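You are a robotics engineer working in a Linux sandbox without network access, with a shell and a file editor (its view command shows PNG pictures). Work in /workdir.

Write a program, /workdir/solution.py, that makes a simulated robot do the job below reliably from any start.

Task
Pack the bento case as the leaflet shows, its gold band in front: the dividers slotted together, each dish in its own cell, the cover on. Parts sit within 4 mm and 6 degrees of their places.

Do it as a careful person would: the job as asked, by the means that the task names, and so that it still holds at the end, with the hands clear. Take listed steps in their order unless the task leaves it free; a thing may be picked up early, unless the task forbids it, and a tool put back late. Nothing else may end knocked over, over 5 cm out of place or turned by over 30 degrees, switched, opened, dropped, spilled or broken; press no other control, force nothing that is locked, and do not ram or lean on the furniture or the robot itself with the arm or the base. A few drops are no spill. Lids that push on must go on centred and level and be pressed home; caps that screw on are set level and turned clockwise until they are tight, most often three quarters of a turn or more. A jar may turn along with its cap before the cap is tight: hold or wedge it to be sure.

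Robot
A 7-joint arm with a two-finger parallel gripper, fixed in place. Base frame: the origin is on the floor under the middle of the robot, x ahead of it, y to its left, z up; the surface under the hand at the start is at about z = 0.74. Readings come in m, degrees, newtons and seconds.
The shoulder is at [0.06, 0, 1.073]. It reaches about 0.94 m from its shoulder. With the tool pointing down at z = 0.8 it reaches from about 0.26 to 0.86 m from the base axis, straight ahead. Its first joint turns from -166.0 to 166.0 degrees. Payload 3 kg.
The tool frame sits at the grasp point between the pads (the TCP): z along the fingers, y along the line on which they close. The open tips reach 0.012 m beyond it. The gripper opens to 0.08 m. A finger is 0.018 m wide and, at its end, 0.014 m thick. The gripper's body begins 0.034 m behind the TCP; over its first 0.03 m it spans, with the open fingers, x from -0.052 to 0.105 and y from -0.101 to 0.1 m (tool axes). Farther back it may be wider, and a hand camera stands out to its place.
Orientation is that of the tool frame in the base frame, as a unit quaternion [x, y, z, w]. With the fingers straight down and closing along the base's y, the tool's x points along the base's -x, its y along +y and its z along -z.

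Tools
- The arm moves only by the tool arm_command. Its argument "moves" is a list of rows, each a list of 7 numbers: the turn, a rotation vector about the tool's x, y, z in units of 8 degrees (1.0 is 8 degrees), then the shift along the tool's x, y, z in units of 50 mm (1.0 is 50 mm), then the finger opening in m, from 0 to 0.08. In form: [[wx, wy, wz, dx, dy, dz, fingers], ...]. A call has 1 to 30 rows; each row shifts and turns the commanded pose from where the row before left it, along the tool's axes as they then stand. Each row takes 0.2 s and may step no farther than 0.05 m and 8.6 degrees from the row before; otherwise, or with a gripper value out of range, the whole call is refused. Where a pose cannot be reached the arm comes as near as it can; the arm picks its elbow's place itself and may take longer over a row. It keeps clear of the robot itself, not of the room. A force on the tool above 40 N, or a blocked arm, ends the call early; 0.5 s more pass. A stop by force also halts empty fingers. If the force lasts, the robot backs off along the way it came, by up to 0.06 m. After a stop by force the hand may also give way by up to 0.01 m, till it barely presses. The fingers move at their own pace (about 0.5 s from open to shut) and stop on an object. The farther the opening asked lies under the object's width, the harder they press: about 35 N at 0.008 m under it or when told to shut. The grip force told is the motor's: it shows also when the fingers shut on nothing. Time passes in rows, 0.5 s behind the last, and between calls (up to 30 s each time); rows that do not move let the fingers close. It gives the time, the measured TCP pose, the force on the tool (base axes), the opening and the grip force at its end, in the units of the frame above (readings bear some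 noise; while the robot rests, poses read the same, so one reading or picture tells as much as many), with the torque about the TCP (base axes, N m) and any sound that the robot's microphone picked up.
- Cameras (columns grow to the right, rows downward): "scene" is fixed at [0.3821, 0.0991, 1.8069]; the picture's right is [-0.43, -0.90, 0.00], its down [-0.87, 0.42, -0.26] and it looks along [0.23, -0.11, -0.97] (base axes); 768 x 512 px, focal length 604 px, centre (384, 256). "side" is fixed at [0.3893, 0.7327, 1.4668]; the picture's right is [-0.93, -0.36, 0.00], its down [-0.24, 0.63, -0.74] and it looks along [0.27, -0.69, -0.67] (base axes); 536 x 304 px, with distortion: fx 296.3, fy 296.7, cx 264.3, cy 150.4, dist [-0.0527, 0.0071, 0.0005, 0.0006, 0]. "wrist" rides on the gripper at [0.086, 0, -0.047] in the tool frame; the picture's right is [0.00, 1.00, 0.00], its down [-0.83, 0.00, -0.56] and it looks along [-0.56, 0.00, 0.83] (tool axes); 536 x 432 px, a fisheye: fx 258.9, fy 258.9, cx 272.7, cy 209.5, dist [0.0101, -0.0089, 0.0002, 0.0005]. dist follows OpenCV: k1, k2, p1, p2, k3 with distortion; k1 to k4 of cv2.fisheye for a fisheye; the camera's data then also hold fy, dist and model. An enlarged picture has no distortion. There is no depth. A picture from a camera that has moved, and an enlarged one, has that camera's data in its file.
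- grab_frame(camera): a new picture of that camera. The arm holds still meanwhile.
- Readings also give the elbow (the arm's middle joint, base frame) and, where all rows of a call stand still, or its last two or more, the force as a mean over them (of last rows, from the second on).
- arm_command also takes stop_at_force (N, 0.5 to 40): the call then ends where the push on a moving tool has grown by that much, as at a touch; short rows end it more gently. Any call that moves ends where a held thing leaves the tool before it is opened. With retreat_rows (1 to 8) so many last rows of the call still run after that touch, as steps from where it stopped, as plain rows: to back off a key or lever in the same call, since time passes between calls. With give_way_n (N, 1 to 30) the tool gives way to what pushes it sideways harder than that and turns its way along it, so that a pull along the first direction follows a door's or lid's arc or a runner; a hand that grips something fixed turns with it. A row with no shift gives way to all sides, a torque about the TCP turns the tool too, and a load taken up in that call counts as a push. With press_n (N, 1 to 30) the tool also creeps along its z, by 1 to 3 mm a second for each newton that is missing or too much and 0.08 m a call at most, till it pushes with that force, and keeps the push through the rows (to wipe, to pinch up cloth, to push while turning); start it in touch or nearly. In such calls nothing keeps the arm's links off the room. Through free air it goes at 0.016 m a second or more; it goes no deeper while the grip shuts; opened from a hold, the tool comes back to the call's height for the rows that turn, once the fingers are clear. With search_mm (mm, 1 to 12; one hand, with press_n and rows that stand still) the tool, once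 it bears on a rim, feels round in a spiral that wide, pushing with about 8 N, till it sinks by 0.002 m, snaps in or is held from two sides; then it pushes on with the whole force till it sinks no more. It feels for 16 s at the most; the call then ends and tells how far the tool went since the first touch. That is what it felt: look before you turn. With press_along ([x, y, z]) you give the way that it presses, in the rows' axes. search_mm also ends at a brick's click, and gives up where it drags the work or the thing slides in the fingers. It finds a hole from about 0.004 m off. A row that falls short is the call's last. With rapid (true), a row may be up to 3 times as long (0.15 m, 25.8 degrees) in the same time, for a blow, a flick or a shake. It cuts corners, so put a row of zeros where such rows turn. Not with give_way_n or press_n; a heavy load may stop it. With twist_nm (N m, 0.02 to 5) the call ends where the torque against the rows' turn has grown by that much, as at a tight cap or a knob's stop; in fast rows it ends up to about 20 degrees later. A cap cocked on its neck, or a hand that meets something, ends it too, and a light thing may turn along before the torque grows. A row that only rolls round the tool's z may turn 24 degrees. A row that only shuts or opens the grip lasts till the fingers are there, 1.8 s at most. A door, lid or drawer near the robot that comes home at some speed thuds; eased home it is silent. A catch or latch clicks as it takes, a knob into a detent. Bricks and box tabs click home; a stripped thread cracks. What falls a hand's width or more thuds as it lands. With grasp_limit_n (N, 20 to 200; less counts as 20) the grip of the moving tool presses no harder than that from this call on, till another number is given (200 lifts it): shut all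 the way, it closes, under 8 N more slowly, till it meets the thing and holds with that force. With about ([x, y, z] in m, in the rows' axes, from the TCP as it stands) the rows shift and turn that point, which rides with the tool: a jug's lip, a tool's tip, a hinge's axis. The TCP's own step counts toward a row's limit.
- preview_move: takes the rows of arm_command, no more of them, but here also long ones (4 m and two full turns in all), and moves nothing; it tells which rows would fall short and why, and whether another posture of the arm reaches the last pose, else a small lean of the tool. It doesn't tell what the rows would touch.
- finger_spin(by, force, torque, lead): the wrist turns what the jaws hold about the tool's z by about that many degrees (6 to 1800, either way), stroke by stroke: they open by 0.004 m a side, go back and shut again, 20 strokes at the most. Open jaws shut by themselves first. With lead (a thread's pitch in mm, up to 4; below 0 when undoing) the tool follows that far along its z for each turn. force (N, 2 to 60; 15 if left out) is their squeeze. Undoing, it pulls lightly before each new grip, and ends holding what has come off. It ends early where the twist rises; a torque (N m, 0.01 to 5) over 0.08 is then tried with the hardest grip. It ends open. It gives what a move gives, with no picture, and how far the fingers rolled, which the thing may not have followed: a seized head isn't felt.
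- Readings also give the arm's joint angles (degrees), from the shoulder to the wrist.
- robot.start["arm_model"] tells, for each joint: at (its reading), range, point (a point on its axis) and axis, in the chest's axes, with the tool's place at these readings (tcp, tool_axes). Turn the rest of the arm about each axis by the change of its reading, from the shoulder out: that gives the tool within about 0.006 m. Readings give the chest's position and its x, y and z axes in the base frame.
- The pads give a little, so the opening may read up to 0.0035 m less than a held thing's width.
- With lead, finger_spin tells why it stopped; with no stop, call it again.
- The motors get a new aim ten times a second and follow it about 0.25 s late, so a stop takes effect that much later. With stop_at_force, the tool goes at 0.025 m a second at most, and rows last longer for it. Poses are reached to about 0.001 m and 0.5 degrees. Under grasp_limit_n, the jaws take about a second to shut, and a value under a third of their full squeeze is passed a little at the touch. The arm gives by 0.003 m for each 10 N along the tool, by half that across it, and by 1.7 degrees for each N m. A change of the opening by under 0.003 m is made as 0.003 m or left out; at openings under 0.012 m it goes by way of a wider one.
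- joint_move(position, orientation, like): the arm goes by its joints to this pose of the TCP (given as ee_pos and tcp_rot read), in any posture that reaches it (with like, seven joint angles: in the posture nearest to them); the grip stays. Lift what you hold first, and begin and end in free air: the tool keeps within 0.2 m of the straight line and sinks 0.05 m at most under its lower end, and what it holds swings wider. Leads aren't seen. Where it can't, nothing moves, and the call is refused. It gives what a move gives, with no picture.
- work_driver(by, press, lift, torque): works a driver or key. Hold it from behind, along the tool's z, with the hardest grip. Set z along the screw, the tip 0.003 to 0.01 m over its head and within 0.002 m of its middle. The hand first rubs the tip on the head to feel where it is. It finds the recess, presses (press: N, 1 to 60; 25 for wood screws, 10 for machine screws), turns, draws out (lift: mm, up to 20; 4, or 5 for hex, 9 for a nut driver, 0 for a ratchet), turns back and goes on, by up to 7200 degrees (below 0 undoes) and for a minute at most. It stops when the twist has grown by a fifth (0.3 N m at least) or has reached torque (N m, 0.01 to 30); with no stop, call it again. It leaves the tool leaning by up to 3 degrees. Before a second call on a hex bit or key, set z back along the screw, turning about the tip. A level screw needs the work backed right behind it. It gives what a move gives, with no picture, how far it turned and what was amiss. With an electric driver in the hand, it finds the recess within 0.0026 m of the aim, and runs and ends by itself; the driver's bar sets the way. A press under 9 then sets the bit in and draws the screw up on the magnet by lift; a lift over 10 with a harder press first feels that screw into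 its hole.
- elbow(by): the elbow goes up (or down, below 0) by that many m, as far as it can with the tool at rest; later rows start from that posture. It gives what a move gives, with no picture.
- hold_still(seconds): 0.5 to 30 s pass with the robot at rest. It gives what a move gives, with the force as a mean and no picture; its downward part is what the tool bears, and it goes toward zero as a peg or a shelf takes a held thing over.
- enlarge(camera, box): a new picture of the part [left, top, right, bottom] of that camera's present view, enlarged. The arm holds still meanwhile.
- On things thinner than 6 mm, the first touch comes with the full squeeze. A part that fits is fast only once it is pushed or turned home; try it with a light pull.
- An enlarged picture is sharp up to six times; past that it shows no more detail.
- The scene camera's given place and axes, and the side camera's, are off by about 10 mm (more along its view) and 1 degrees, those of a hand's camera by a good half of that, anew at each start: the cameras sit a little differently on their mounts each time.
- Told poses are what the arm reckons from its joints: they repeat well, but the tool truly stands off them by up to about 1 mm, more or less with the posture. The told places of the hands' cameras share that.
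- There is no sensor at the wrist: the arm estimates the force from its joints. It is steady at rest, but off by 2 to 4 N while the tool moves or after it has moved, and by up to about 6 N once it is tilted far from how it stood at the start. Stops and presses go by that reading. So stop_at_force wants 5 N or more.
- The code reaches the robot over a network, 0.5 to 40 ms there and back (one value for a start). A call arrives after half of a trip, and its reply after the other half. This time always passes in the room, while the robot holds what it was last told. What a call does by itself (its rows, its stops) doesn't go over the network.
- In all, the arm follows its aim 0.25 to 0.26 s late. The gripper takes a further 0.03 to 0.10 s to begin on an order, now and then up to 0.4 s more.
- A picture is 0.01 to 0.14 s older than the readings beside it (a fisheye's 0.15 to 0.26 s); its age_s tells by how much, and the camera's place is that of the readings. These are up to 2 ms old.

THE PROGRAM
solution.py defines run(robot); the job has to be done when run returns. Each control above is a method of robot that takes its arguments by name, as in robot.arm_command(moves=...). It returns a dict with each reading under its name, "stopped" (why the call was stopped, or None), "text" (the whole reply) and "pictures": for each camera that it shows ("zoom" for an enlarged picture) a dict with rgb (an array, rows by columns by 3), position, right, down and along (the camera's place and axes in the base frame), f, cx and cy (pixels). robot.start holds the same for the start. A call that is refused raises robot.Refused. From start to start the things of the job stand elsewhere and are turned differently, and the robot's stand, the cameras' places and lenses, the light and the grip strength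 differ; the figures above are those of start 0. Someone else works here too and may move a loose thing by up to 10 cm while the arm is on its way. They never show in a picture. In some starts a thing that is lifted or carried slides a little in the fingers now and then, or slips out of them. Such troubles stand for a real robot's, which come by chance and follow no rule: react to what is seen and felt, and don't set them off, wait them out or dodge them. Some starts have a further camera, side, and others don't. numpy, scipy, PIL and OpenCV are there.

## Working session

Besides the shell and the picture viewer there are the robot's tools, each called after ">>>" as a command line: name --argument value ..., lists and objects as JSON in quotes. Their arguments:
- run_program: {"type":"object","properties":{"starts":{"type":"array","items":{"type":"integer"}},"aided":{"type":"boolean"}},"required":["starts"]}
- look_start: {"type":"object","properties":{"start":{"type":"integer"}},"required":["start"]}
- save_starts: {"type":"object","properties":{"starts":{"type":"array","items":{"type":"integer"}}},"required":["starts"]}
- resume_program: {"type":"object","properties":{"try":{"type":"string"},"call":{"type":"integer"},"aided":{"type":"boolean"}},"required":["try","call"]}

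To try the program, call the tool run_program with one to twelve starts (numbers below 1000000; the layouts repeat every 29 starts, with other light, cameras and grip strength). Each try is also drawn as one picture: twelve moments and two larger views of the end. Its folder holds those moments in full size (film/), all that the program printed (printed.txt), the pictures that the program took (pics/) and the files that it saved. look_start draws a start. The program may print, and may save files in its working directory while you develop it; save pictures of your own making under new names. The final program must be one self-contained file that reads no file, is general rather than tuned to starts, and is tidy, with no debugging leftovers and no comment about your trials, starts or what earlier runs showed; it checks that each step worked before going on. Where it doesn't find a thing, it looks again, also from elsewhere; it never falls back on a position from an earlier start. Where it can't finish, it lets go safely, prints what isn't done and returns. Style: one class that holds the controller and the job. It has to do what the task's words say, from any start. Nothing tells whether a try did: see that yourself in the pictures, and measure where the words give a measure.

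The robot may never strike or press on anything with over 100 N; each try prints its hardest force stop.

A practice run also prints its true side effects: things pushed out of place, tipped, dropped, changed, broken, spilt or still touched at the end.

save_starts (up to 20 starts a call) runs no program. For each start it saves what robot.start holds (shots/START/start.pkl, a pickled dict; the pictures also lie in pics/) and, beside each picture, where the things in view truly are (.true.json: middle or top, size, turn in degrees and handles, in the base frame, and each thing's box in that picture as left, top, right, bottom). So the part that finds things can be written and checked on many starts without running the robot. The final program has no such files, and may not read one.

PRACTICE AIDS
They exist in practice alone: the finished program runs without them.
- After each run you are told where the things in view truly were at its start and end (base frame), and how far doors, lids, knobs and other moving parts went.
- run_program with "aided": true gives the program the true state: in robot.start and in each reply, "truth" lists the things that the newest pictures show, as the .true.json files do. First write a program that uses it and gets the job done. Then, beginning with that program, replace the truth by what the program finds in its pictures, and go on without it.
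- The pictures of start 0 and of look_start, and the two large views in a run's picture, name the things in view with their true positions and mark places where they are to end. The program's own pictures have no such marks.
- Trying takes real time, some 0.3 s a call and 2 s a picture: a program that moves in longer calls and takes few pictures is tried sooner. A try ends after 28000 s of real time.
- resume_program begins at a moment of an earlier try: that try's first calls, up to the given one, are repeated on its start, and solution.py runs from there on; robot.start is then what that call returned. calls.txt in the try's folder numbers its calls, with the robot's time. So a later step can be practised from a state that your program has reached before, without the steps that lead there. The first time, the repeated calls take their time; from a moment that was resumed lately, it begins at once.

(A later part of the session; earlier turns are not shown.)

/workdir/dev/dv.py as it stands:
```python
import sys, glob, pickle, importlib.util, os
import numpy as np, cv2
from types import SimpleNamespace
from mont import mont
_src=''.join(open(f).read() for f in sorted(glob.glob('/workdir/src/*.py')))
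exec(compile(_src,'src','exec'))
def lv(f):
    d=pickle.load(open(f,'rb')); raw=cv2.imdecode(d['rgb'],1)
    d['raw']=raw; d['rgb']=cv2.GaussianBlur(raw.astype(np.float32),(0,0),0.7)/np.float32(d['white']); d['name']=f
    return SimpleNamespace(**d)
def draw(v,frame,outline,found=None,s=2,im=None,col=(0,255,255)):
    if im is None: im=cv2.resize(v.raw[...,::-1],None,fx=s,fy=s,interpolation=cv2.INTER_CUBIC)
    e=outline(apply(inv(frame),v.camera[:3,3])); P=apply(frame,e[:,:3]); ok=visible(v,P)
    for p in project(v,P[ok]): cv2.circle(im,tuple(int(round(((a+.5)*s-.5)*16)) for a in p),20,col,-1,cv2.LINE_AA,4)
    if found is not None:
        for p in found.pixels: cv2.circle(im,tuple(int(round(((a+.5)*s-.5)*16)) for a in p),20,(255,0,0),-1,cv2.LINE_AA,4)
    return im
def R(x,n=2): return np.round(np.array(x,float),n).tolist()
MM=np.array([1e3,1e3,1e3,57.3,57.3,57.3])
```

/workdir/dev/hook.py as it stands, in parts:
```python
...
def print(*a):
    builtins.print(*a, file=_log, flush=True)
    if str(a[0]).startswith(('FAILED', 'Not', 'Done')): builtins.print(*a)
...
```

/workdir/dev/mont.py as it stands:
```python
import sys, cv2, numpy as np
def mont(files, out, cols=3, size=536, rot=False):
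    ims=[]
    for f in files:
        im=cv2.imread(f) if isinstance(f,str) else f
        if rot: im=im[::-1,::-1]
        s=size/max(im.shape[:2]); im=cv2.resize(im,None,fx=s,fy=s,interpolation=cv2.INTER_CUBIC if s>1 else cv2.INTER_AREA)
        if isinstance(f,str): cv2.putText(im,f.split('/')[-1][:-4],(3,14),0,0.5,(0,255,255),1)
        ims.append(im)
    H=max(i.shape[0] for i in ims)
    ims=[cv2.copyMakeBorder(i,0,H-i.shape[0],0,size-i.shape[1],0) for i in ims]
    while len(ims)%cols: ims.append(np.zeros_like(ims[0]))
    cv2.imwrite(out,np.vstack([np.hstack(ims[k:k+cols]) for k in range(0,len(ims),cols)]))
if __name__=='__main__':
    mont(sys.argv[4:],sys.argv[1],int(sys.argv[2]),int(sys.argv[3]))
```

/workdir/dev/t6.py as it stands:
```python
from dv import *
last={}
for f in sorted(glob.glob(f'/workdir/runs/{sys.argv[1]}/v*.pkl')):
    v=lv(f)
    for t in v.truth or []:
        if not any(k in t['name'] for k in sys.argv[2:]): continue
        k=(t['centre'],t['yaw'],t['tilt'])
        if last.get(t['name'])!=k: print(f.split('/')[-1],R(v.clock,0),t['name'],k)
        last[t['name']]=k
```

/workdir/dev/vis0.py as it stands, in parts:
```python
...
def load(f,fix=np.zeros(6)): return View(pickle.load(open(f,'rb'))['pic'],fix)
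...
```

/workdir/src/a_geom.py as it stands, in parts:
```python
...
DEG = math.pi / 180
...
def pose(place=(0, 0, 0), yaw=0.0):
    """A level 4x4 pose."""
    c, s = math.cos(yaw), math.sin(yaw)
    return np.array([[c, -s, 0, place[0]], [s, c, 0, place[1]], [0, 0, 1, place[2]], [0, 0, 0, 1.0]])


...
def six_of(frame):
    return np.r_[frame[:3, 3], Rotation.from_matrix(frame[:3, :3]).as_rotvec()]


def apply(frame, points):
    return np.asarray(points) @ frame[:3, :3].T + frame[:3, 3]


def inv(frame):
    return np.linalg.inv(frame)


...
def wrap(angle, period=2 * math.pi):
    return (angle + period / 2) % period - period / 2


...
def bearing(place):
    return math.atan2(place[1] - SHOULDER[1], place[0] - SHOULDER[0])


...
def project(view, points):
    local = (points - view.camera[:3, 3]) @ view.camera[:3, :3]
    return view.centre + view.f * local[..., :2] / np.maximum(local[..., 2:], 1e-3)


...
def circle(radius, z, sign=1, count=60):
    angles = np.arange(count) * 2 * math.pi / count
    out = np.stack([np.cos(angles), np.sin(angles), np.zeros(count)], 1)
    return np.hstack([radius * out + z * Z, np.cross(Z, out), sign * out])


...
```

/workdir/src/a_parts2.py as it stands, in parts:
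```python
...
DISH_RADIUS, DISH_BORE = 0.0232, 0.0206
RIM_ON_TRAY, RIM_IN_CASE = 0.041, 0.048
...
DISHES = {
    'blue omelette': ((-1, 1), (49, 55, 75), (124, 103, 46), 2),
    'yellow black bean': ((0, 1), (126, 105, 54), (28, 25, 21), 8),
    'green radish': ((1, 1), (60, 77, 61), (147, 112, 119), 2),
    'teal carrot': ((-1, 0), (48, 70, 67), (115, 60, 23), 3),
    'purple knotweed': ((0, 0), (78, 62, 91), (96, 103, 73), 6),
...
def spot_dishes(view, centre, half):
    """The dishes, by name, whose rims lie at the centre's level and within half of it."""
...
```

```bash
cd /workdir; grep -v TRUE runs/031_start132/log.txt | cut -c1-200; cd dev; python t6.py 031_start132 cover board divider case
```

```text
[0] rough case 0.9945 [0.6344, -0.0206, 0.772]
[28] calibrated 0.8114 [6.84, -4.47, 7.08, 0.52, -0.0, -0.04] [0.6227, -0.0182, 0.7716] 86.51
[34] grasp 7.8 29.7
[41] SYNC [5.8, -8.1, -7.2, 160.1, -1.9, 27.8, -86.2]
[46] sight case 0.9219 [0.2, -1.95, 0.38, 5.7]
[53] grasp 7.8 30.2
[60] SYNC [-10.6, 2.4, 9.2, 147.2, -0.8, 30.4, -87.6]
[64] sight case 0.957 [-0.59, 0.45, 0.42, 7.5]
[71] grasp 7.8 30.3
[82] SYNC [-21.3, -11.5, 37.0, 161.5, 14.4, 28.5, -0.1]
[84] sight case 0.957 [-1.12, 1.29, 0.48, 2.24]
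[87] SYNC [-6.9, -12.1, 4.8, 145.9, 0.7, 65.4, -1.6]
[94] MISSED 0.0 23.2
[99] SYNC [15.1, 3.6, -15.4, 145.5, 2.1, 31.1, 85.4]
[104] sight case 0.1719 [-0.22, -0.83, 0.48, -208.09]
[111] sight case 0.8438 [-6.63, -0.2, 0.21, 24.35]
[113] sight case 0.8633 [-0.2021, 0.2616, 0.4438, 0.0471]
[120] grasp 7.8 29.8
[127] SYNC [0.7, 3.0, -3.6, 146.2, 0.8, 30.7, -82.9]
[131] sight case 0.9336 [0.87, 0.61, 0.51, 6.0]
[138] grasp 7.8 30.3
[149] SYNC [0.8, -7.5, 13.1, 159.4, 3.6, 27.8, 15.7]
[152] sight case 0.9336 [0.67, 2.08, 0.42, 2.15]
[159] grasp 7.8 30.2
[166] SYNC [-9.0, 15.8, 7.2, 127.5, -3.6, 36.8, -85.8]
[170] sight case 0.875 [0.58, -0.03, 0.54, 10.09]
[177] grasp 7.8 29.9
[184] SYNC [-4.0, 6.2, 2.4, 141.7, -0.7, 32.0, -87.7]
[189] sight case 0.8711 [-0.34, 0.85, 0.46, 11.8]
[198] divider [0.6117, 0.3996, 0.7726] -10.0 0.0
[203] grasp 3.3 29.9
[210] sight case 0.793 [-0.4972, 0.3439, -0.4352, -0.122]
[213] held [-0.05, 1.58, 6.11]
[213] sight case 0.8214 [-0.18, -0.24, -1.05, -1.21]
[222] PROUD -0.099
[228] SYNC [-3.4, 21.8, 0.7, 117.9, -0.4, 40.2, -89.2]
[230] sight case 0.8242 [-0.51, 1.93, 0.52, -0.44]
[230] SEATED 0.9149 [-1.05, -0.83]
[240] divider [0.6152, 0.373, 0.7726] -10.0 0.0
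   ~ 240.9 [0.608, 0.3734, 0.8171] [0.5, 2.0, 3.8] 0.0155 0.0 ['stopped in row 1: the force on the tool passed its limit at 44 N (the ']
   ~ 242.1 [0.6084, 0.3735, 0.8171] [-0.9, 0.1, 3.0] 0.0126 0.1 ['stopped in row 4: the force on the tool changed by as much as was aske']
   ~ 243.4 [0.6079, 0.3734, 0.8172] [-0.4, 1.4, 2.0] 0.0126 0.1 ['stopped in row 4: the force on the tool changed by as much as was aske']
[249] SYNC [34.0, 32.0, 0.3, 100.8, -0.6, 47.2, 26.6]
[258] divider [0.6159, 0.3731, 0.7726] -10.0 0.0
   ~ 259.2 [0.6115, 0.3736, 0.8172] [-1.0, -0.2, 1.3] 0.0126 0.2 ['stopped in row 1: the force on the tool passed its limit at 42 N (the ']
   ~ 260.5 [0.6116, 0.3738, 0.8173] [-1.2, 1.8, 2.1] 0.0126 0.0 ['stopped in row 4: the force on the tool changed by as much as was aske']
   ~ 261.7 [0.6116, 0.3738, 0.8174] [-1.2, -0.3, 2.0] 0.0126 0.3 ['stopped in row 3: the force on the tool changed by as much as was aske']
[267] SYNC [34.2, 32.4, -0.1, 100.3, 0.2, 46.9, 25.9]
[277] SYNC [-32.0, 3.9, -0.5, 112.9, -0.2, 72.7, -0.6]
[290] SYNC [45.4, -13.2, 1.8, 132.4, 0.3, 70.2, -1.1]
[294] divider [0.616, 0.3733, 0.7726] -10.0 0.0
   ~ 294.9 [0.6002, 0.3721, 0.8174] [-1.4, -0.2, 2.6] 0.0126 0.0 ['stopped in row 1: the force on the tool passed its limit at 40 N (the ']
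   ~ 296.1 [0.601, 0.3725, 0.8172] [0.3, -0.3, 2.2] 0.0126 0.1 ['stopped in row 4: the force on the tool changed by as much as was aske']
   ~ 297.3 [0.6008, 0.3726, 0.8172] [-1.0, 0.2, -1.0] 0.0126 0.9 ['stopped in row 3: the force on the tool changed by as much as was aske']
[303] SYNC [35.3, 31.1, -0.8, 102.5, 0.3, 46.4, 26.4]
Not done: the dividers, the dishes, the cover (no green divider could be taken).
[317] SYNC [-50.8, -14.7, -1.8, 129.8, -0.5, 73.9, -0.4]
v001_cal.pkl 0.0 bento case ([0.622, -0.019, 0.756], 86.0, 0)
v001_cal.pkl 0.0 long green divider ([0.61, 0.394, 0.761], 8.0, 0)
v001_cal.pkl 0.0 short pale divider ([0.602, 0.447, 0.761], 8.0, 0)
v001_cal.pkl 0.0 long green divider ([0.614, 0.367, 0.761], 8.0, 0)
v001_cal.pkl 0.0 short pale divider ([0.606, 0.421, 0.761], 8.0, 0)
v001_cal.pkl 0.0 clear cover ([0.634, 0.235, 0.79], -82.0, 0)
v002_cal.pkl 7.0 long green divider ([0.61, 0.394, 0.761], 8.0, 0)
v002_cal.pkl 7.0 short pale divider ([0.602, 0.447, 0.761], 8.0, 0)
v002_cal.pkl 7.0 long green divider ([0.614, 0.367, 0.761], 8.0, 0)
v002_cal.pkl 7.0 short pale divider ([0.606, 0.421, 0.761], 8.0, 0)
v003_cal.pkl 7.0 long green divider ([0.61, 0.394, 0.761], 8.0, 0)
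v003_cal.pkl 7.0 short pale divider ([0.602, 0.447, 0.761], 8.0, 0)
v003_cal.pkl 7.0 long green divider ([0.614, 0.367, 0.761], 8.0, 0)
v003_cal.pkl 7.0 short pale divider ([0.606, 0.421, 0.761], 8.0, 0)
v004_cal.pkl 12.0 long green divider ([0.61, 0.394, 0.761], 8.0, 0)
v004_cal.pkl 12.0 short pale divider ([0.602, 0.447, 0.761], 8.0, 0)
v004_cal.pkl 12.0 long green divider ([0.614, 0.367, 0.761], 8.0, 0)
v004_cal.pkl 12.0 short pale divider ([0.606, 0.421, 0.761], 8.0, 0)
v005_cal.pkl 16.0 long green divider ([0.61, 0.394, 0.761], 8.0, 0)
v005_cal.pkl 16.0 short pale divider ([0.602, 0.447, 0.761], 8.0, 0)
v005_cal.pkl 16.0 long green divider ([0.614, 0.367, 0.761], 8.0, 0)
v005_cal.pkl 16.0 short pale divider ([0.606, 0.421, 0.761], 8.0, 0)
v006_cal.pkl 20.0 long green divider ([0.61, 0.394, 0.761], 8.0, 0)
v006_cal.pkl 20.0 short pale divider ([0.602, 0.447, 0.761], 8.0, 0)
v006_cal.pkl 20.0 long green divider ([0.614, 0.367, 0.761], 8.0, 0)
v006_cal.pkl 20.0 short pale divider ([0.606, 0.421, 0.761], 8.0, 0)
v007_cal.pkl 24.0 long green divider ([0.61, 0.394, 0.761], 8.0, 0)
v007_cal.pkl 24.0 short pale divider ([0.602, 0.447, 0.761], 8.0, 0)
v007_cal.pkl 24.0 long green divider ([0.614, 0.367, 0.761], 8.0, 0)
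v007_cal.pkl 24.0 short pale divider ([0.606, 0.421, 0.761], 8.0, 0)
v008_cal.pkl 28.0 long green divider ([0.61, 0.394, 0.761], 8.0, 0)
v008_cal.pkl 28.0 short pale divider ([0.602, 0.447, 0.761], 8.0, 0)
v008_cal.pkl 28.0 long green divider ([0.614, 0.367, 0.761], 8.0, 0)
v008_cal.pkl 28.0 short pale divider ([0.606, 0.421, 0.761], 8.0, 0)
v009_turn.pkl 46.0 bento case ([0.524, -0.013, 0.756], 86.0, 0)
v009_turn.pkl 46.0 long green divider ([0.61, 0.394, 0.761], 8.0, 0)
v009_turn.pkl 46.0 short pale divider ([0.602, 0.447, 0.761], 8.0, 0)
v009_turn.pkl 46.0 long green divider ([0.614, 0.367, 0.761], 8.0, 0)
v009_turn.pkl 46.0 short pale divider ([0.606, 0.421, 0.761], 8.0, 0)
v010_turn.pkl 64.0 bento case ([0.422, -0.007, 0.756], 87.0, 0)
v010_turn.pkl 64.0 long green divider ([0.61, 0.394, 0.761], 8.0, 0)
v010_turn.pkl 64.0 short pale divider ([0.602, 0.447, 0.761], 8.0, 0)
v010_turn.pkl 64.0 long green divider ([0.614, 0.367, 0.761], 8.0, 0)
v010_turn.pkl 64.0 short pale divider ([0.606, 0.421, 0.761], 8.0, 0)
v011_turn.pkl 84.0 bento case ([0.424, -0.008, 0.756], -178.0, 0)
v011_turn.pkl 84.0 long green divider ([0.61, 0.394, 0.761], 8.0, 0)
v011_turn.pkl 84.0 short pale divider ([0.602, 0.447, 0.761], 8.0, 0)
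v011_turn.pkl 84.0 long green divider ([0.614, 0.367, 0.761], 8.0, 0)
v011_turn.pkl 84.0 short pale divider ([0.606, 0.421, 0.761], 8.0, 0)
v011_turn.pkl 84.0 clear cover ([0.634, 0.237, 0.79], -82.0, 0)
v012_turn.pkl 104.0 bento case ([0.511, -0.023, 0.756], 169.0, 0)
v012_turn.pkl 104.0 long green divider ([0.61, 0.394, 0.761], 8.0, 0)
v012_turn.pkl 104.0 short pale divider ([0.602, 0.447, 0.761], 8.0, 0)
v012_turn.pkl 104.0 long green divider ([0.614, 0.367, 0.761], 8.0, 0)
v012_turn.pkl 104.0 short pale divider ([0.606, 0.421, 0.761], 8.0, 0)
v013_turn.pkl 106.0 long green divider ([0.61, 0.394, 0.761], 8.0, 0)
v013_turn.pkl 106.0 short pale divider ([0.602, 0.447, 0.761], 8.0, 0)
v013_turn.pkl 106.0 long green divider ([0.614, 0.367, 0.761], 8.0, 0)
v013_turn.pkl 106.0 short pale divider ([0.606, 0.421, 0.761], 8.0, 0)
v014_turn.pkl 111.0 long green divider ([0.61, 0.394, 0.761], 8.0, 0)
v014_turn.pkl 111.0 short pale divider ([0.602, 0.447, 0.761], 8.0, 0)
v014_turn.pkl 111.0 long green divider ([0.614, 0.367, 0.761], 8.0, 0)
v014_turn.pkl 111.0 short pale divider ([0.606, 0.421, 0.761], 8.0, 0)
v015_turn.pkl 113.0 long green divider ([0.61, 0.394, 0.761], 8.0, 0)
v015_turn.pkl 113.0 short pale divider ([0.602, 0.447, 0.761], 8.0, 0)
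v015_turn.pkl 113.0 long green divider ([0.614, 0.367, 0.761], 8.0, 0)
v015_turn.pkl 113.0 short pale divider ([0.606, 0.421, 0.761], 8.0, 0)
v016_turn.pkl 131.0 bento case ([0.421, -0.007, 0.756], 169.0, 0)
v016_turn.pkl 131.0 long green divider ([0.61, 0.394, 0.761], 8.0, 0)
v016_turn.pkl 131.0 short pale divider ([0.602, 0.447, 0.761], 8.0, 0)
v016_turn.pkl 131.0 long green divider ([0.614, 0.367, 0.761], 8.0, 0)
v016_turn.pkl 131.0 short pale divider ([0.606, 0.421, 0.761], 8.0, 0)
v017_turn.pkl 152.0 bento case ([0.424, -0.007, 0.756], -96.0, 0)
v017_turn.pkl 152.0 long green divider ([0.611, 0.398, 0.761], 8.0, 0)
v017_turn.pkl 152.0 short pale divider ([0.603, 0.451, 0.761], 8.0, 0)
v017_turn.pkl 152.0 long green divider ([0.615, 0.371, 0.761], 8.0, 0)
v017_turn.pkl 152.0 short pale divider ([0.607, 0.425, 0.761], 8.0, 0)
v017_turn.pkl 152.0 clear cover ([0.624, 0.253, 0.79], -90.0, 0)
v018_turn.pkl 170.0 bento case ([0.522, -0.013, 0.756], -93.0, 0)
v018_turn.pkl 170.0 long green divider ([0.611, 0.398, 0.761], 8.0, 0)
v018_turn.pkl 170.0 short pale divider ([0.603, 0.451, 0.761], 8.0, 0)
v018_turn.pkl 170.0 long green divider ([0.615, 0.371, 0.761], 8.0, 0)
v018_turn.pkl 170.0 short pale divider ([0.607, 0.425, 0.761], 8.0, 0)
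v019_turn.pkl 189.0 bento case ([0.623, -0.018, 0.756], -93.0, 0)
v019_turn.pkl 189.0 long green divider ([0.611, 0.398, 0.761], 8.0, 0)
v019_turn.pkl 189.0 short pale divider ([0.603, 0.451, 0.761], 8.0, 0)
v019_turn.pkl 189.0 long green divider ([0.615, 0.371, 0.761], 8.0, 0)
v019_turn.pkl 189.0 short pale divider ([0.607, 0.425, 0.761], 8.0, 0)
v020_green.pkl 193.0 long green divider ([0.611, 0.398, 0.761], 8.0, 0)
v020_green.pkl 193.0 short pale divider ([0.603, 0.451, 0.761], 8.0, 0)
v020_green.pkl 193.0 long green divider ([0.615, 0.371, 0.761], 8.0, 0)
v020_green.pkl 193.0 short pale divider ([0.607, 0.425, 0.761], 8.0, 0)
v020_green.pkl 193.0 divider board ([0.624, 0.303, 0.749], -82.0, 0)
v021_green.pkl 198.0 long green divider ([0.611, 0.398, 0.761], 8.0, 0)
v021_green.pkl 198.0 short pale divider ([0.603, 0.451, 0.761], 8.0, 0)
v021_green.pkl 198.0 long green divider ([0.615, 0.371, 0.761], 8.0, 0)
v021_green.pkl 198.0 short pale divider ([0.607, 0.425, 0.761], 8.0, 0)
v022_green.pkl 210.0 long green divider ([0.651, -0.021, 0.875], 87.0, 1)
v022_green.pkl 210.0 short pale divider ([0.603, 0.451, 0.761], 8.0, 0)
v022_green.pkl 210.0 long green divider ([0.615, 0.371, 0.761], 8.0, 0)
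v022_green.pkl 210.0 short pale divider ([0.607, 0.425, 0.761], 8.0, 0)
v023_green.pkl 213.0 long green divider ([0.652, -0.02, 0.796], 87.0, 1)
v023_green.pkl 213.0 short pale divider ([0.603, 0.451, 0.761], 8.0, 0)
v023_green.pkl 213.0 long green divider ([0.615, 0.371, 0.761], 8.0, 0)
v023_green.pkl 213.0 short pale divider ([0.607, 0.425, 0.761], 8.0, 0)
v024_green.pkl 230.0 bento case ([0.625, -0.019, 0.756], -93.0, 0)
v024_green.pkl 230.0 long green divider ([0.653, -0.02, 0.76], 87.0, 0)
v024_green.pkl 230.0 short pale divider ([0.603, 0.451, 0.761], 8.0, 0)
v024_green.pkl 230.0 long green divider ([0.615, 0.371, 0.761], 8.0, 0)
v024_green.pkl 230.0 short pale divider ([0.607, 0.425, 0.761], 8.0, 0)
v025_green.pkl 230.0 long green divider ([0.653, -0.02, 0.76], 87.0, 0)
v025_green.pkl 230.0 short pale divider ([0.603, 0.451, 0.761], 8.0, 0)
v025_green.pkl 230.0 long green divider ([0.615, 0.371, 0.761], 8.0, 0)
v025_green.pkl 230.0 short pale divider ([0.607, 0.425, 0.761], 8.0, 0)
v026_green.pkl 235.0 long green divider ([0.653, -0.02, 0.76], 87.0, 0)
v026_green.pkl 235.0 short pale divider ([0.603, 0.451, 0.761], 8.0, 0)
v026_green.pkl 235.0 long green divider ([0.615, 0.371, 0.761], 8.0, 0)
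v026_green.pkl 235.0 short pale divider ([0.607, 0.425, 0.761], 8.0, 0)
v027_green.pkl 240.0 long green divider ([0.653, -0.02, 0.76], 87.0, 0)
v027_green.pkl 240.0 short pale divider ([0.603, 0.451, 0.761], 8.0, 0)
v027_green.pkl 240.0 long green divider ([0.615, 0.371, 0.761], 8.0, 0)
v027_green.pkl 240.0 short pale divider ([0.607, 0.425, 0.761], 8.0, 0)
v028_green.pkl 253.0 long green divider ([0.653, -0.02, 0.76], 87.0, 0)
v028_green.pkl 253.0 short pale divider ([0.604, 0.452, 0.761], 8.0, 0)
v028_green.pkl 253.0 long green divider ([0.615, 0.372, 0.761], 8.0, 0)
v028_green.pkl 253.0 short pale divider ([0.608, 0.425, 0.761], 8.0, 0)
v028_green.pkl 253.0 clear cover ([0.625, 0.253, 0.79], -90.0, 0)
v029_green.pkl 258.0 long green divider ([0.653, -0.02, 0.76], 87.0, 0)
v029_green.pkl 258.0 short pale divider ([0.604, 0.452, 0.761], 8.0, 0)
v029_green.pkl 258.0 long green divider ([0.615, 0.372, 0.761], 8.0, 0)
v029_green.pkl 258.0 short pale divider ([0.608, 0.425, 0.761], 8.0, 0)
v030_green.pkl 273.0 long green divider ([0.653, -0.02, 0.76], 87.0, 0)
v030_green.pkl 273.0 short pale divider ([0.604, 0.452, 0.761], 8.0, 0)
v030_green.pkl 273.0 long green divider ([0.615, 0.372, 0.761], 8.0, 0)
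v030_green.pkl 273.0 short pale divider ([0.608, 0.425, 0.761], 8.0, 0)
v030_green.pkl 273.0 clear cover ([0.631, 0.253, 0.79], -90.0, 0)
v031_green.pkl 280.0 long green divider ([0.653, -0.02, 0.76], 87.0, 0)
v031_green.pkl 280.0 short pale divider ([0.604, 0.452, 0.761], 8.0, 0)
v031_green.pkl 280.0 long green divider ([0.615, 0.372, 0.761], 8.0, 0)
v031_green.pkl 280.0 short pale divider ([0.608, 0.425, 0.761], 8.0, 0)
v032_green.pkl 286.0 long green divider ([0.653, -0.02, 0.76], 87.0, 0)
v032_green.pkl 286.0 short pale divider ([0.604, 0.452, 0.761], 8.0, 0)
v032_green.pkl 286.0 long green divider ([0.615, 0.372, 0.761], 8.0, 0)
v032_green.pkl 286.0 short pale divider ([0.608, 0.425, 0.761], 8.0, 0)
v033_green.pkl 294.0 long green divider ([0.653, -0.02, 0.76], 87.0, 0)
v033_green.pkl 294.0 short pale divider ([0.604, 0.452, 0.761], 8.0, 0)
v033_green.pkl 294.0 long green divider ([0.615, 0.372, 0.761], 8.0, 0)
v033_green.pkl 294.0 short pale divider ([0.608, 0.425, 0.761], 8.0, 0)
v034_green.pkl 309.0 long green divider ([0.653, -0.02, 0.76], 87.0, 0)
v034_green.pkl 309.0 short pale divider ([0.604, 0.452, 0.761], 8.0, 0)
v034_green.pkl 309.0 long green divider ([0.615, 0.372, 0.761], 8.0, 0)
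v034_green.pkl 309.0 short pale divider ([0.608, 0.425, 0.761], 8.0, 0)
v034_green.pkl 309.0 clear cover ([0.633, 0.254, 0.79], -90.0, 0)
v035_end.pkl 322.0 long green divider ([0.653, -0.02, 0.76], 87.0, 0)
v035_end.pkl 322.0 short pale divider ([0.604, 0.452, 0.761], 8.0, 0)
v035_end.pkl 322.0 long green divider ([0.615, 0.372, 0.761], 8.0, 0)
v035_end.pkl 322.0 short pale divider ([0.608, 0.425, 0.761], 8.0, 0)
```

View /workdir/runs/031_start132/film.png

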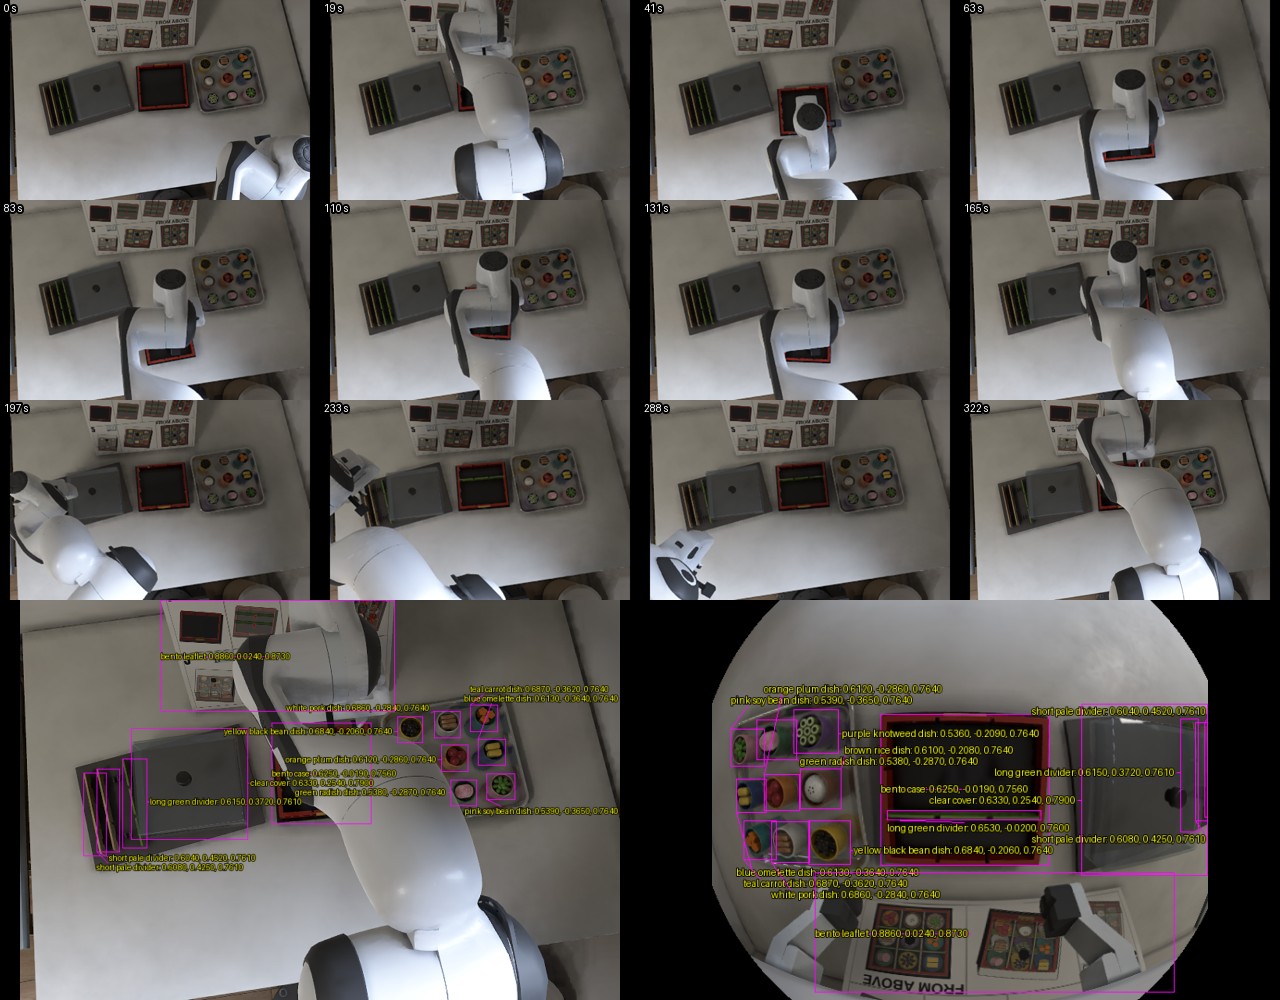

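```bash
cd /workdir; sed -n 17,50p runs/031_start131/log.txt | cut -c1-220; grep -B4 -A8 "SLIPPED \[0.73" runs/031_start131/log.txt | cut -c1-200; cd dev; cat > t6.py <<'E'
from dv import *
last={}
for f in sorted(glob.glob(f'/workdir/runs/{sys.argv[1]}/v*.pkl')):
    v=lv(f)
    for t in v.truth or []:
        if not any(k in t['name'] for k in sys.argv[2:]): continue
        k=(tuple(t['centre']),t['yaw'],t['tilt'])
        if k not in last.setdefault(t['name'],set()): print(f.split('/')[-1],R(v.clock,0),t['name'],k)
        last[t['name']].add(k)
E
python t6.py 031_start131 pale white | head -30
cat > l2.py <<'E'
from dv import *
import json
for k in range(29):
    T={}
    for f in glob.glob(f'/workdir/shots/{k}/**/*.true.json',recursive=True):
        d=json.load(open(f)); d=d if isinstance(d,list) else d.get('things',d)
        for t in d: T[(t['name'],tuple(t['centre']))]=t
    L=list(T.values()); g=[t for t in L if 'divider' in t['name'] and 'board' not in t['name']]
    if len(g)<4: print(k,'few'); continue
    c=np.mean([t['centre'] for t in g],0); yaw=np.median([wrap(t['yaw']-bearing(c)/DEG,180)+bearing(c)/DEG for t in g])
    F=pose(c,yaw*DEG)
    cov=[t for t in L if 'cover' in t['name']][0]; case=[t for t in L if t['name']=='bento case'][0]
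    ds=[t for t in L if 'dish' in t['name']]; my=np.median([t['yaw'] for t in ds])
    print(k,'cover',R(apply(inv(F),cov['centre'])[:2]*1e3,0),R(wrap(cov['yaw']-yaw+90,360),0),'div',[R(wrap(t['yaw']-yaw,360),0) for t in g],'case',R(wrap(case['yaw']-bearing(case['centre'])/DEG+90,360),0),[(t['name'],wrap(t['yaw']-my,360)) for t in ds if abs(t['yaw']-my)>2])
E
python l2.py
```

```text
[103] PROUD -0.086
[108] SYNC [-3.0, 18.2, 1.6, 123.5, -0.6, 38.4, -91.2]
[111] sight case 0.8477 [-0.92, 1.89, 0.09, -0.0]
[111] SEATED 0.9149 [0.3087, -0.1887]
[120] divider [0.6562, 0.4256, 0.7731] -10.0 -0.0
[126] grasp 3.2 35.5
   ~ 128.0 [0.6453, 0.4235, 0.8892] [0.0, 1.4, -2.5] 0.0 27.5 ['stopped in row 5: the held thing left the tool; the commanded pose is ']
[128] SLIPPED [0.6453, 0.4235, 0.8892]
[130] SYNC [38.1, 42.2, -2.8, 83.2, 2.5, 54.5, 37.7]
[134] sight case 0.9141 [1.27, 0.09, -0.22, 0.46]
[134] SEATED 0.0652 [-11.33, -15.34]
[144] divider [0.6571, 0.4259, 0.7731] -10.0 0.0
[149] grasp 3.2 36.0
[156] sight case 0.9062 [-0.816, -0.5057, -0.3176, -0.106]
[159] held [-0.24, -0.07, -5.03]
[159] sight case 0.9597 [0.0, 0.29, -1.35, -1.07]
[169] PROUD -0.1187
[173] SYNC [2.6, 21.0, -0.1, 118.9, 0.1, 40.3, 2.4]
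[176] sight case 0.9805 [1.42, 0.31, -0.2, 0.0]
[176] SEATED 0.8913 [-0.0326, 0.1581]
[187] divider [0.6577, 0.4524, 0.7731] -10.0 0.0
[192] grasp 3.2 35.9
[199] sight case 0.9035 [-0.1516, 0.2363, -0.3749, -0.1796]
[202] held [-0.57, -0.49, -4.64]
[202] sight case 0.947 [0.168, -0.1838, -0.984, 0.5064]
[212] PROUD 1.72
[217] SYNC [-3.0, 21.1, -0.6, 118.9, 0.5, 39.9, -3.8]
[220] sight case 0.9492 [0.46, -0.36, -0.32, -3.21]
[220] SEATED 0.8043 [-1.86, -1.45]
[224] dishes 9.0 -98.5
[228] sight purple knotweed [-0.1484, -0.3583, 0.3641]
[228] grip purple knotweed 1.0 -31.38 -0.0 0.0
[234] grasp 45.8 36.3
[234] took [-0.054, 0.0217, 0.0852, -0.034, -0.1095, 0.1901]
[449] grip white pork 1.0 58.58 -0.0 0.0
[455] grasp 45.8 36.0
[455] took [0.0062, 0.1038, -0.0147, -0.0558, -0.1521, -0.1821]
   ~ 457.3 [0.7328, -0.268, 0.89] [0.3, 0.0, -1.3] 0.0 27.2 ['stopped in row 5: the held thing left the tool; the commanded pose is ']
[457] SLIPPED [0.7328, -0.268, 0.89]
[461] SYNC [-21.9, 40.3, 0.3, 82.1, -0.2, 57.5, -57.8]
[466] sight white pork [37.89, 7.57, 10.01]
[474] sight white pork [-0.36, 2.28, 0.84]
[474] grip white pork 1.0 71.29 -0.0 0.0
[479] grasp 45.8 36.0
[479] took [-0.0707, -0.0602, 0.1854, 0.2165, 0.0752, 0.0798]
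[485] sight case 0.9561 [1.08, 0.02, 0.22, -0.61]
   ~ 488.9 [0.6582, -0.0679, 0.794] [0.6, 1.6, 1.9] 0.0458 35.9 ['stopped in row 8: the force on the tool changed by as much as was aske']
v001_cal.pkl 0.0 short pale divider ((0.658, 0.452, 0.761), -3.0, 0)
v001_cal.pkl 0.0 short pale divider ((0.656, 0.425, 0.761), -3.0, 0)
v001_cal.pkl 0.0 white pork dish ((0.742, -0.289, 0.764), -98.0, 0)
v023_pale.pkl 134.0 short pale divider ((0.657, 0.425, 0.761), -3.0, 0)
v027_pale.pkl 156.0 short pale divider ((0.657, 0.025, 0.875), 0.0, 0)
v028_pale.pkl 159.0 short pale divider ((0.656, 0.026, 0.796), 0.0, 1)
v029_pale.pkl 176.0 short pale divider ((0.658, 0.026, 0.76), 0.0, 0)
v033_pale.pkl 199.0 short pale divider ((0.657, -0.037, 0.873), 0.0, 1)
v034_pale.pkl 202.0 short pale divider ((0.657, -0.036, 0.794), 0.0, 1)
v035_pale.pkl 220.0 short pale divider ((0.658, -0.037, 0.76), 0.0, 0)
v035_pale.pkl 220.0 short pale divider ((0.658, 0.025, 0.76), 0.0, 0)
v064_white.pkl 466.0 white pork dish ((0.738, -0.306, 0.764), -86.0, 0)
v067_white.pkl 485.0 white pork dish ((0.658, -0.068, 0.867), -92.0, 1)
v068_white.pkl 497.0 white pork dish ((0.658, -0.068, 0.77), -92.0, 0)
0 cover [-12.0, -182.0] -94.0 div [0.0, 0.0, 0.0, 0.0] case -3.0 []
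1 cover [0.0, -174.0] 0.0 div [0.0, 0.0, 0.0, 0.0] case 1.0 []
2 cover [1.0, -175.0] 0.0 div [0.0, 0.0, 0.0, 0.0] case 10.0 [('orange plum dish', np.float64(-85.0))]
3 cover [-0.0, -174.0] 0.0 div [0.0, 0.0, 0.0, 0.0] case -0.0 []
4 cover [-0.0, -174.0] 0.0 div [0.0, 0.0, 0.0, 0.0] case 0.0 []
5 cover [-1.0, -175.0] 0.0 div [0.0, 0.0, 0.0, 0.0] case 14.0 []
6 cover [-1.0, -175.0] 0.0 div [0.0, 0.0, 0.0, 0.0] case 19.0 []
7 cover [0.0, -175.0] 0.0 div [0.0, 0.0, 0.0, 0.0] case 14.0 []
8 cover [0.0, -174.0] 0.0 div [0.0, 0.0, 0.0, 0.0] case -4.0 []
9 cover [1.0, -174.0] 0.0 div [0.0, 0.0, 0.0, 0.0] case 15.0 []
10 cover [0.0, -175.0] 0.0 div [0.0, 0.0, 0.0, 0.0] case -1.0 []
11 cover [1.0, -175.0] 0.0 div [0.0, 0.0, 0.0, 0.0] case -4.0 []
12 cover [-0.0, -175.0] 0.0 div [0.0, 0.0, 0.0, 0.0] case 2.0 []
13 cover [2.0, -175.0] 0.0 div [0.0, 0.0, 0.0, 0.0] case 2.0 []
14 cover [0.0, -175.0] 0.0 div [0.0, 0.0, 0.0, 0.0] case 10.0 []
15 cover [-0.0, -175.0] 0.0 div [0.0, 0.0, 0.0, 0.0] case 0.0 []
16 cover [2.0, -174.0] 0.0 div [0.0, 0.0, 0.0, 0.0] case 178.0 []
17 cover [1.0, -174.0] 0.0 div [0.0, 0.0, 0.0, 0.0] case 1.0 []
18 cover [-1.0, -174.0] 0.0 div [0.0, 0.0, 0.0, 0.0] case -1.0 []
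19 cover [2.0, -175.0] 0.0 div [0.0, 0.0, 0.0, 0.0] case 5.0 []
20 cover [-18.0, -166.0] 177.0 div [0.0, 0.0, 0.0, 0.0] case 6.0 []
21 cover [2.0, -175.0] 0.0 div [0.0, 0.0, 0.0, 0.0] case 7.0 []
22 cover [-0.0, -175.0] 0.0 div [0.0, 0.0, 0.0, 0.0] case 8.0 []
23 cover [-11.0, -176.0] -98.0 div [0.0, 0.0, 0.0, 0.0] case -0.0 []
24 cover [-1.0, -175.0] 0.0 div [0.0, 0.0, 0.0, 0.0] case 7.0 []
25 cover [0.0, -174.0] 0.0 div [0.0, 0.0, 0.0, 0.0] case 12.0 [('orange plum dish', np.float64(177.0))]
26 cover [-0.0, -175.0] 0.0 div [0.0, 0.0, 0.0, 0.0] case 4.0 []
27 cover [1.0, -175.0] 0.0 div [0.0, 0.0, 0.0, 0.0] case 1.0 []
28 cover [-0.0, -175.0] 0.0 div [0.0, 0.0, 0.0, 0.0] case 2.0 []
```

```bash
cd /workdir; grep -E " grip |aside|PACKED|set down|took|calibrated" runs/031_start125/log.txt | cut -c1-110; cd dev; cat > g1.py <<'E'
from dv import *
ims=[]
for f in sorted(glob.glob(f'/workdir/runs/{sys.argv[1]}/v*.pkl')):
    v=lv(f); tag=f.split('_')[-1][:-4]
    name=[n for n in DISHES if n.startswith(tag)]
    if not name or v.width<0.05 or v.width>0.06: continue
    name=name[0]; T=[t for t in v.truth if t['name']==name+' dish']
    if not T or T[0]['centre'][2]<0.768: continue
    c=np.r_[T[0]['centre'][:2],v.table+RIM_IN_CASE]
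    d=spot_dishes(v,c,0.03).get(name)
    if d is None: continue
    print(f[-16:],'true in tool',R(apply(inv(v.tool),c)[:2]*1e3,1),'seen',R(apply(inv(v.tool),d[:3,3])[:2]*1e3,1),'mount',R(six_of(inv(v.told)@v.camera)[0]*1e3,1))
    o=lambda e: circle(DISH_BORE,0,-1)
    im=draw(v,d,o,None,s=3); p=(project(v,d[:3,3])*3).astype(int); ims.append(im[p[1]-150:p[1]+150,p[0]-150:p[0]+150])
mont(ims,'/workdir/tmp/a.png',5,300)
E
python g1.py 031_start125
```

```text
[26] calibrated 0.8477 [1.24, 3.56, 13.38, -0.16, 0.23, 0.09] [0.6107, -0.1183, 0.7717] -86.52
[205] grip purple knotweed 1.0 -10.37 -0.0 0.0
[211] took [-0.005, 0.0631, 0.4546, 0.0421, 0.1066, 0.0198]
[219] set down 1.45 0.0459 [0.3278, 0.5135, -0.0453, 0.1053, -0.045, -0.0532]
[226] aside -1.39
[226] PACKED purple knotweed [1.09, -0.56, -0.07]
[230] grip green radish 1.0 -5.45 -0.0 0.0
[235] took [-0.4316, -0.6029, 0.3546, 0.0249, -0.2551, -0.072]
[244] set down 1.75 0.0459 [-0.4187, -0.2898, 0.2547, -0.1955, -0.1657, 0.0309]
[250] aside -1.47
[250] PACKED green radish [0.15, -1.99, -0.0]
[254] grip brown rice 1.0 -15.13 -0.0 0.0
[260] took [0.2172, 0.1493, -0.2452, -0.1891, -0.1729, 0.0768]
[269] set down 1.15 0.0459 [-0.1253, 0.4142, -0.3453, -0.0603, 0.1504, -0.053]
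[276] aside 0.494
[276] PACKED brown rice [-0.3372, 0.4378, -0.0]
[281] grip pink soy bean 1.0 0.9732 -0.0 0.0
[286] took [-0.78, -0.0462, 0.1549, 0.1487, 0.0644, -0.1556]
[296] set down 1.45 0.0459 [0.1168, 0.3143, -0.0453, 0.09, 0.2107, -0.0174]
[302] aside 1.9
[302] PACKED pink soy bean [-1.23, 1.59, -0.38]
[307] grip orange plum 1.0 -9.06 -0.0 0.0
[312] took [-0.2517, 0.3343, 0.3548, -0.0412, -0.1069, 0.1622]
[322] set down 1.75 0.0459 [0.1567, -0.0251, 0.2547, 0.1053, -0.045, -0.0316]
[329] aside -0.7163
[329] PACKED orange plum [0.1632, -0.4529, -0.3142]
[333] grip yellow black bean 1.0 -17.88 -0.0 0.0
[339] took [-0.0038, -0.2367, 0.1548, -0.107, 0.041, -0.2849]
[348] set down 1.55 0.0459 [-0.0919, 0.5877, 0.0547, 0.0605, -0.1504, -0.1041]
[354] aside -1.84
[354] PACKED yellow black bean [1.5, -1.17, 0.0]
[359] grip blue omelette 1.0 -2.88 -0.0 0.0
[364] took [-0.082, 0.0726, 0.1548, 0.0423, 0.1065, -0.043]
[374] set down 1.55 0.0459 [-0.1698, 0.4127, 0.0547, 0.0449, 0.1054, 0.2593]
[380] aside 2.15
[380] PACKED blue omelette [-1.76, 0.82, -2.24]
[385] grip white pork 1.0 -11.86 -0.0 0.0
[390] took [-0.3261, -0.1889, 0.3547, -0.19, -0.172, 0.1988]
[399] set down 1.75 0.0459 [-0.0421, 0.4213, 0.2547, 0.0604, -0.1504, -0.1451]
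[405] aside -1.81
[405] PACKED white pork [1.61, -0.96, -0.48]
[410] grip teal carrot 1.0 -6.63 -3.0 0.0
[415] took [0.16, 0.1636, -0.2453, 0.0139, 0.1701, 0.0482]
[425] set down 1.45 0.0459 [-0.2207, 0.49, -0.0453, 0.174, 0.0186, -0.0719]
[431] aside 2.0
[431] PACKED teal carrot [-1.23, 1.32, -1.84]
/v036_purple.pkl true in tool [0.7, 0.6] seen [0.3, -0.6] mount 1.2
5/v039_green.pkl true in tool [1.3, -0.3] seen [1.4, -0.8] mount 1.9
5/v042_brown.pkl true in tool [-0.5, 0.9] seen [-0.4, 0.9] mount 2.7
25/v045_pink.pkl true in tool [0.5, 1.5] seen [-0.0, 1.7] mount 2.4
/v048_orange.pkl true in tool [0.1, 0.8] seen [0.2, -0.3] mount 1.5
/v051_yellow.pkl true in tool [0.1, -0.8] seen [0.3, -1.5] mount 1.8
25/v054_blue.pkl true in tool [1.6, 2.0] seen [1.0, 2.0] mount 2.8
5/v057_white.pkl true in tool [-0.3, -0.1] seen [-0.2, -1.1] mount 1.7
25/v060_teal.pkl true in tool [6.4, 2.4] seen [5.6, 2.3] mount 2.6
```

View /workdir/tmp/a.png

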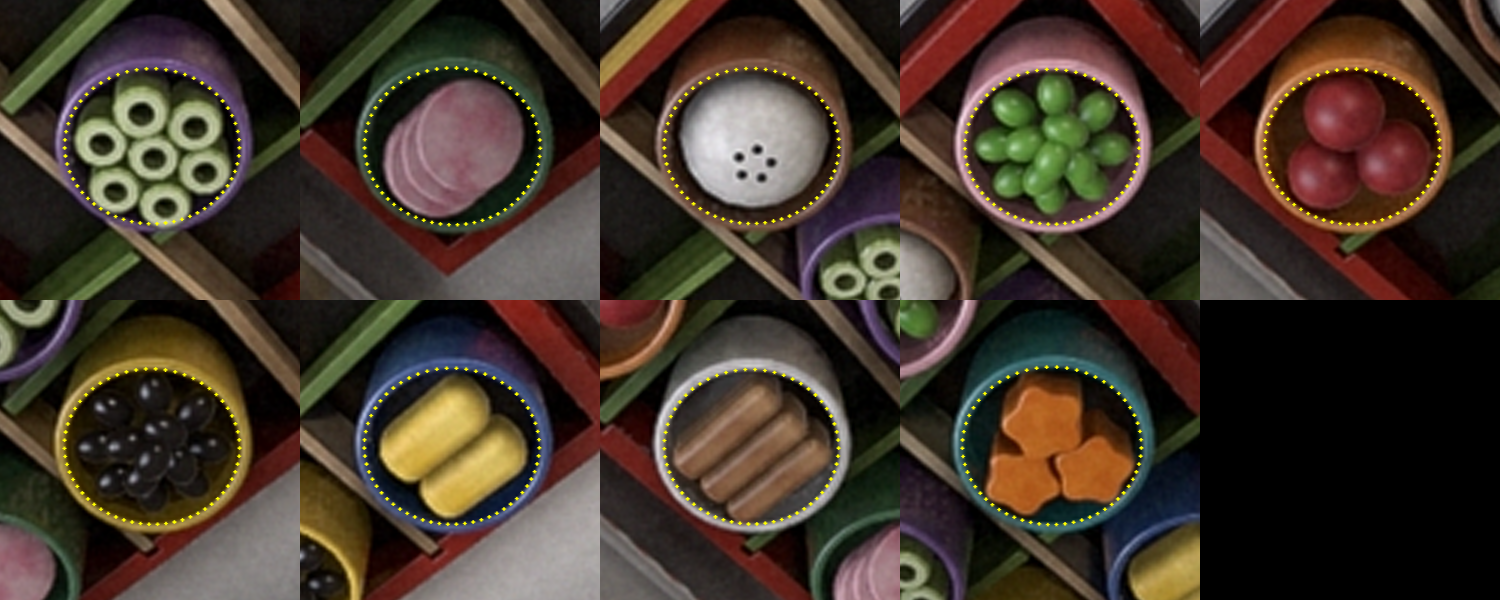

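```bash
cd /workdir/dev; cat > g2.py <<'E'
from dv import *
for d in sorted(glob.glob(f'/workdir/runs/{sys.argv[1]}')):
  rows={}
  for f in sorted(glob.glob(d+'/v*.pkl')):
    dd=pickle.load(open(f,'rb')); v=SimpleNamespace(**dd); tag=f.split('_')[-1][:-4]
    name=[n for n in DISHES if n.startswith(tag)]
    if not name or v.width>0.06 or v.width<0.04: continue
    name=name[0]; T=[t for t in v.truth if t['name']==name+' dish']
    if not T: continue
    z=T[0]['centre'][2]; k='tray' if z<0.768 else 'case' if z<0.78 else 'held'
    rows.setdefault(name,[]).append(f"{k} {apply(inv(v.tool),T[0]['centre'])[1]*1e3:5.1f} t{T[0]['tilt']}")
  print(d)
  for n,r in rows.items(): print('  ',n[:6],' | '.join(r))
E
python g2.py 031_start125; python g2.py 030_start118; python g2.py 031_start131
```

```text
/workdir/runs/031_start125
   purple tray   1.2 t0 | held   0.4 t0 | case   0.7 t0
   green  tray   1.4 t0 | held   1.3 t0 | case  -0.2 t0
   brown  tray   2.8 t0 | held   0.9 t0 | case   0.9 t0
   pink s tray  -0.4 t0 | held   0.1 t0 | case   1.5 t0
   orange tray   2.3 t0 | held   0.5 t0 | case   0.7 t0
   yellow tray   3.7 t0 | held   0.8 t0 | case  -0.8 t0
   blue o tray   1.4 t0 | held   0.6 t0 | case   2.0 t0
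   white  tray   2.0 t0 | held   0.9 t0 | case  -0.1 t0
   teal c tray  -0.5 t0 | held   1.3 t0 | case   2.3 t0
/workdir/runs/030_start118
   purple tray   2.9 t0 | held   0.7 t1 | case  -0.0 t0
   green  tray   0.7 t0 | held   0.8 t0 | case   1.5 t0
   brown  tray   4.1 t0 | held   0.2 t0 | case   1.4 t0
   pink s tray   0.5 t0 | held   0.1 t0 | case   0.6 t0
   orange tray   3.7 t0 | held   0.2 t0 | case   0.3 t0
   yellow tray   4.0 t0 | held   0.4 t1 | case  -0.6 t0 | held   0.8 t0 | case  -1.2 t0 | held   0.7 t0 | case   0.1 t0 | held  -0.0 t0 | case  -0.8 t0
   blue o tray   0.8 t0 | held   0.2 t0 | case   0.9 t0
   white  tray   2.9 t0 | held   0.1 t0 | case  -0.8 t0
   teal c tray   1.5 t0 | held   0.4 t0 | case   0.4 t0
/workdir/runs/031_start131
   purple tray   0.7 t0 | held   0.3 t0 | case  -1.8 t0
   green  tray   0.9 t0 | held   0.7 t0 | case   1.1 t0
   pink s tray  -0.9 t0 | held   0.2 t0 | case   2.4 t0
   brown  tray   2.3 t0 | held   0.9 t0 | case  -0.1 t0 | held   0.5 t0 | case  -0.2 t0
   orange tray   0.7 t0 | held   0.6 t1 | case   0.3 t0
   blue o tray  -0.7 t0 | held   0.4 t0 | case   1.2 t0
   yellow tray  -0.3 t0 | held  -0.1 t0 | case   1.2 t0 | held  -0.2 t0 | case   0.9 t0
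   white  tray  -1.9 t0 | tray -20.4 t0 | tray  -1.0 t0 | held  -0.8 t1 | case  -0.3 t0
   teal c tray   0.1 t0 | held   1.1 t0 | case  -0.7 t0 | held  -0.3 t0 | case  -0.0 t0
```

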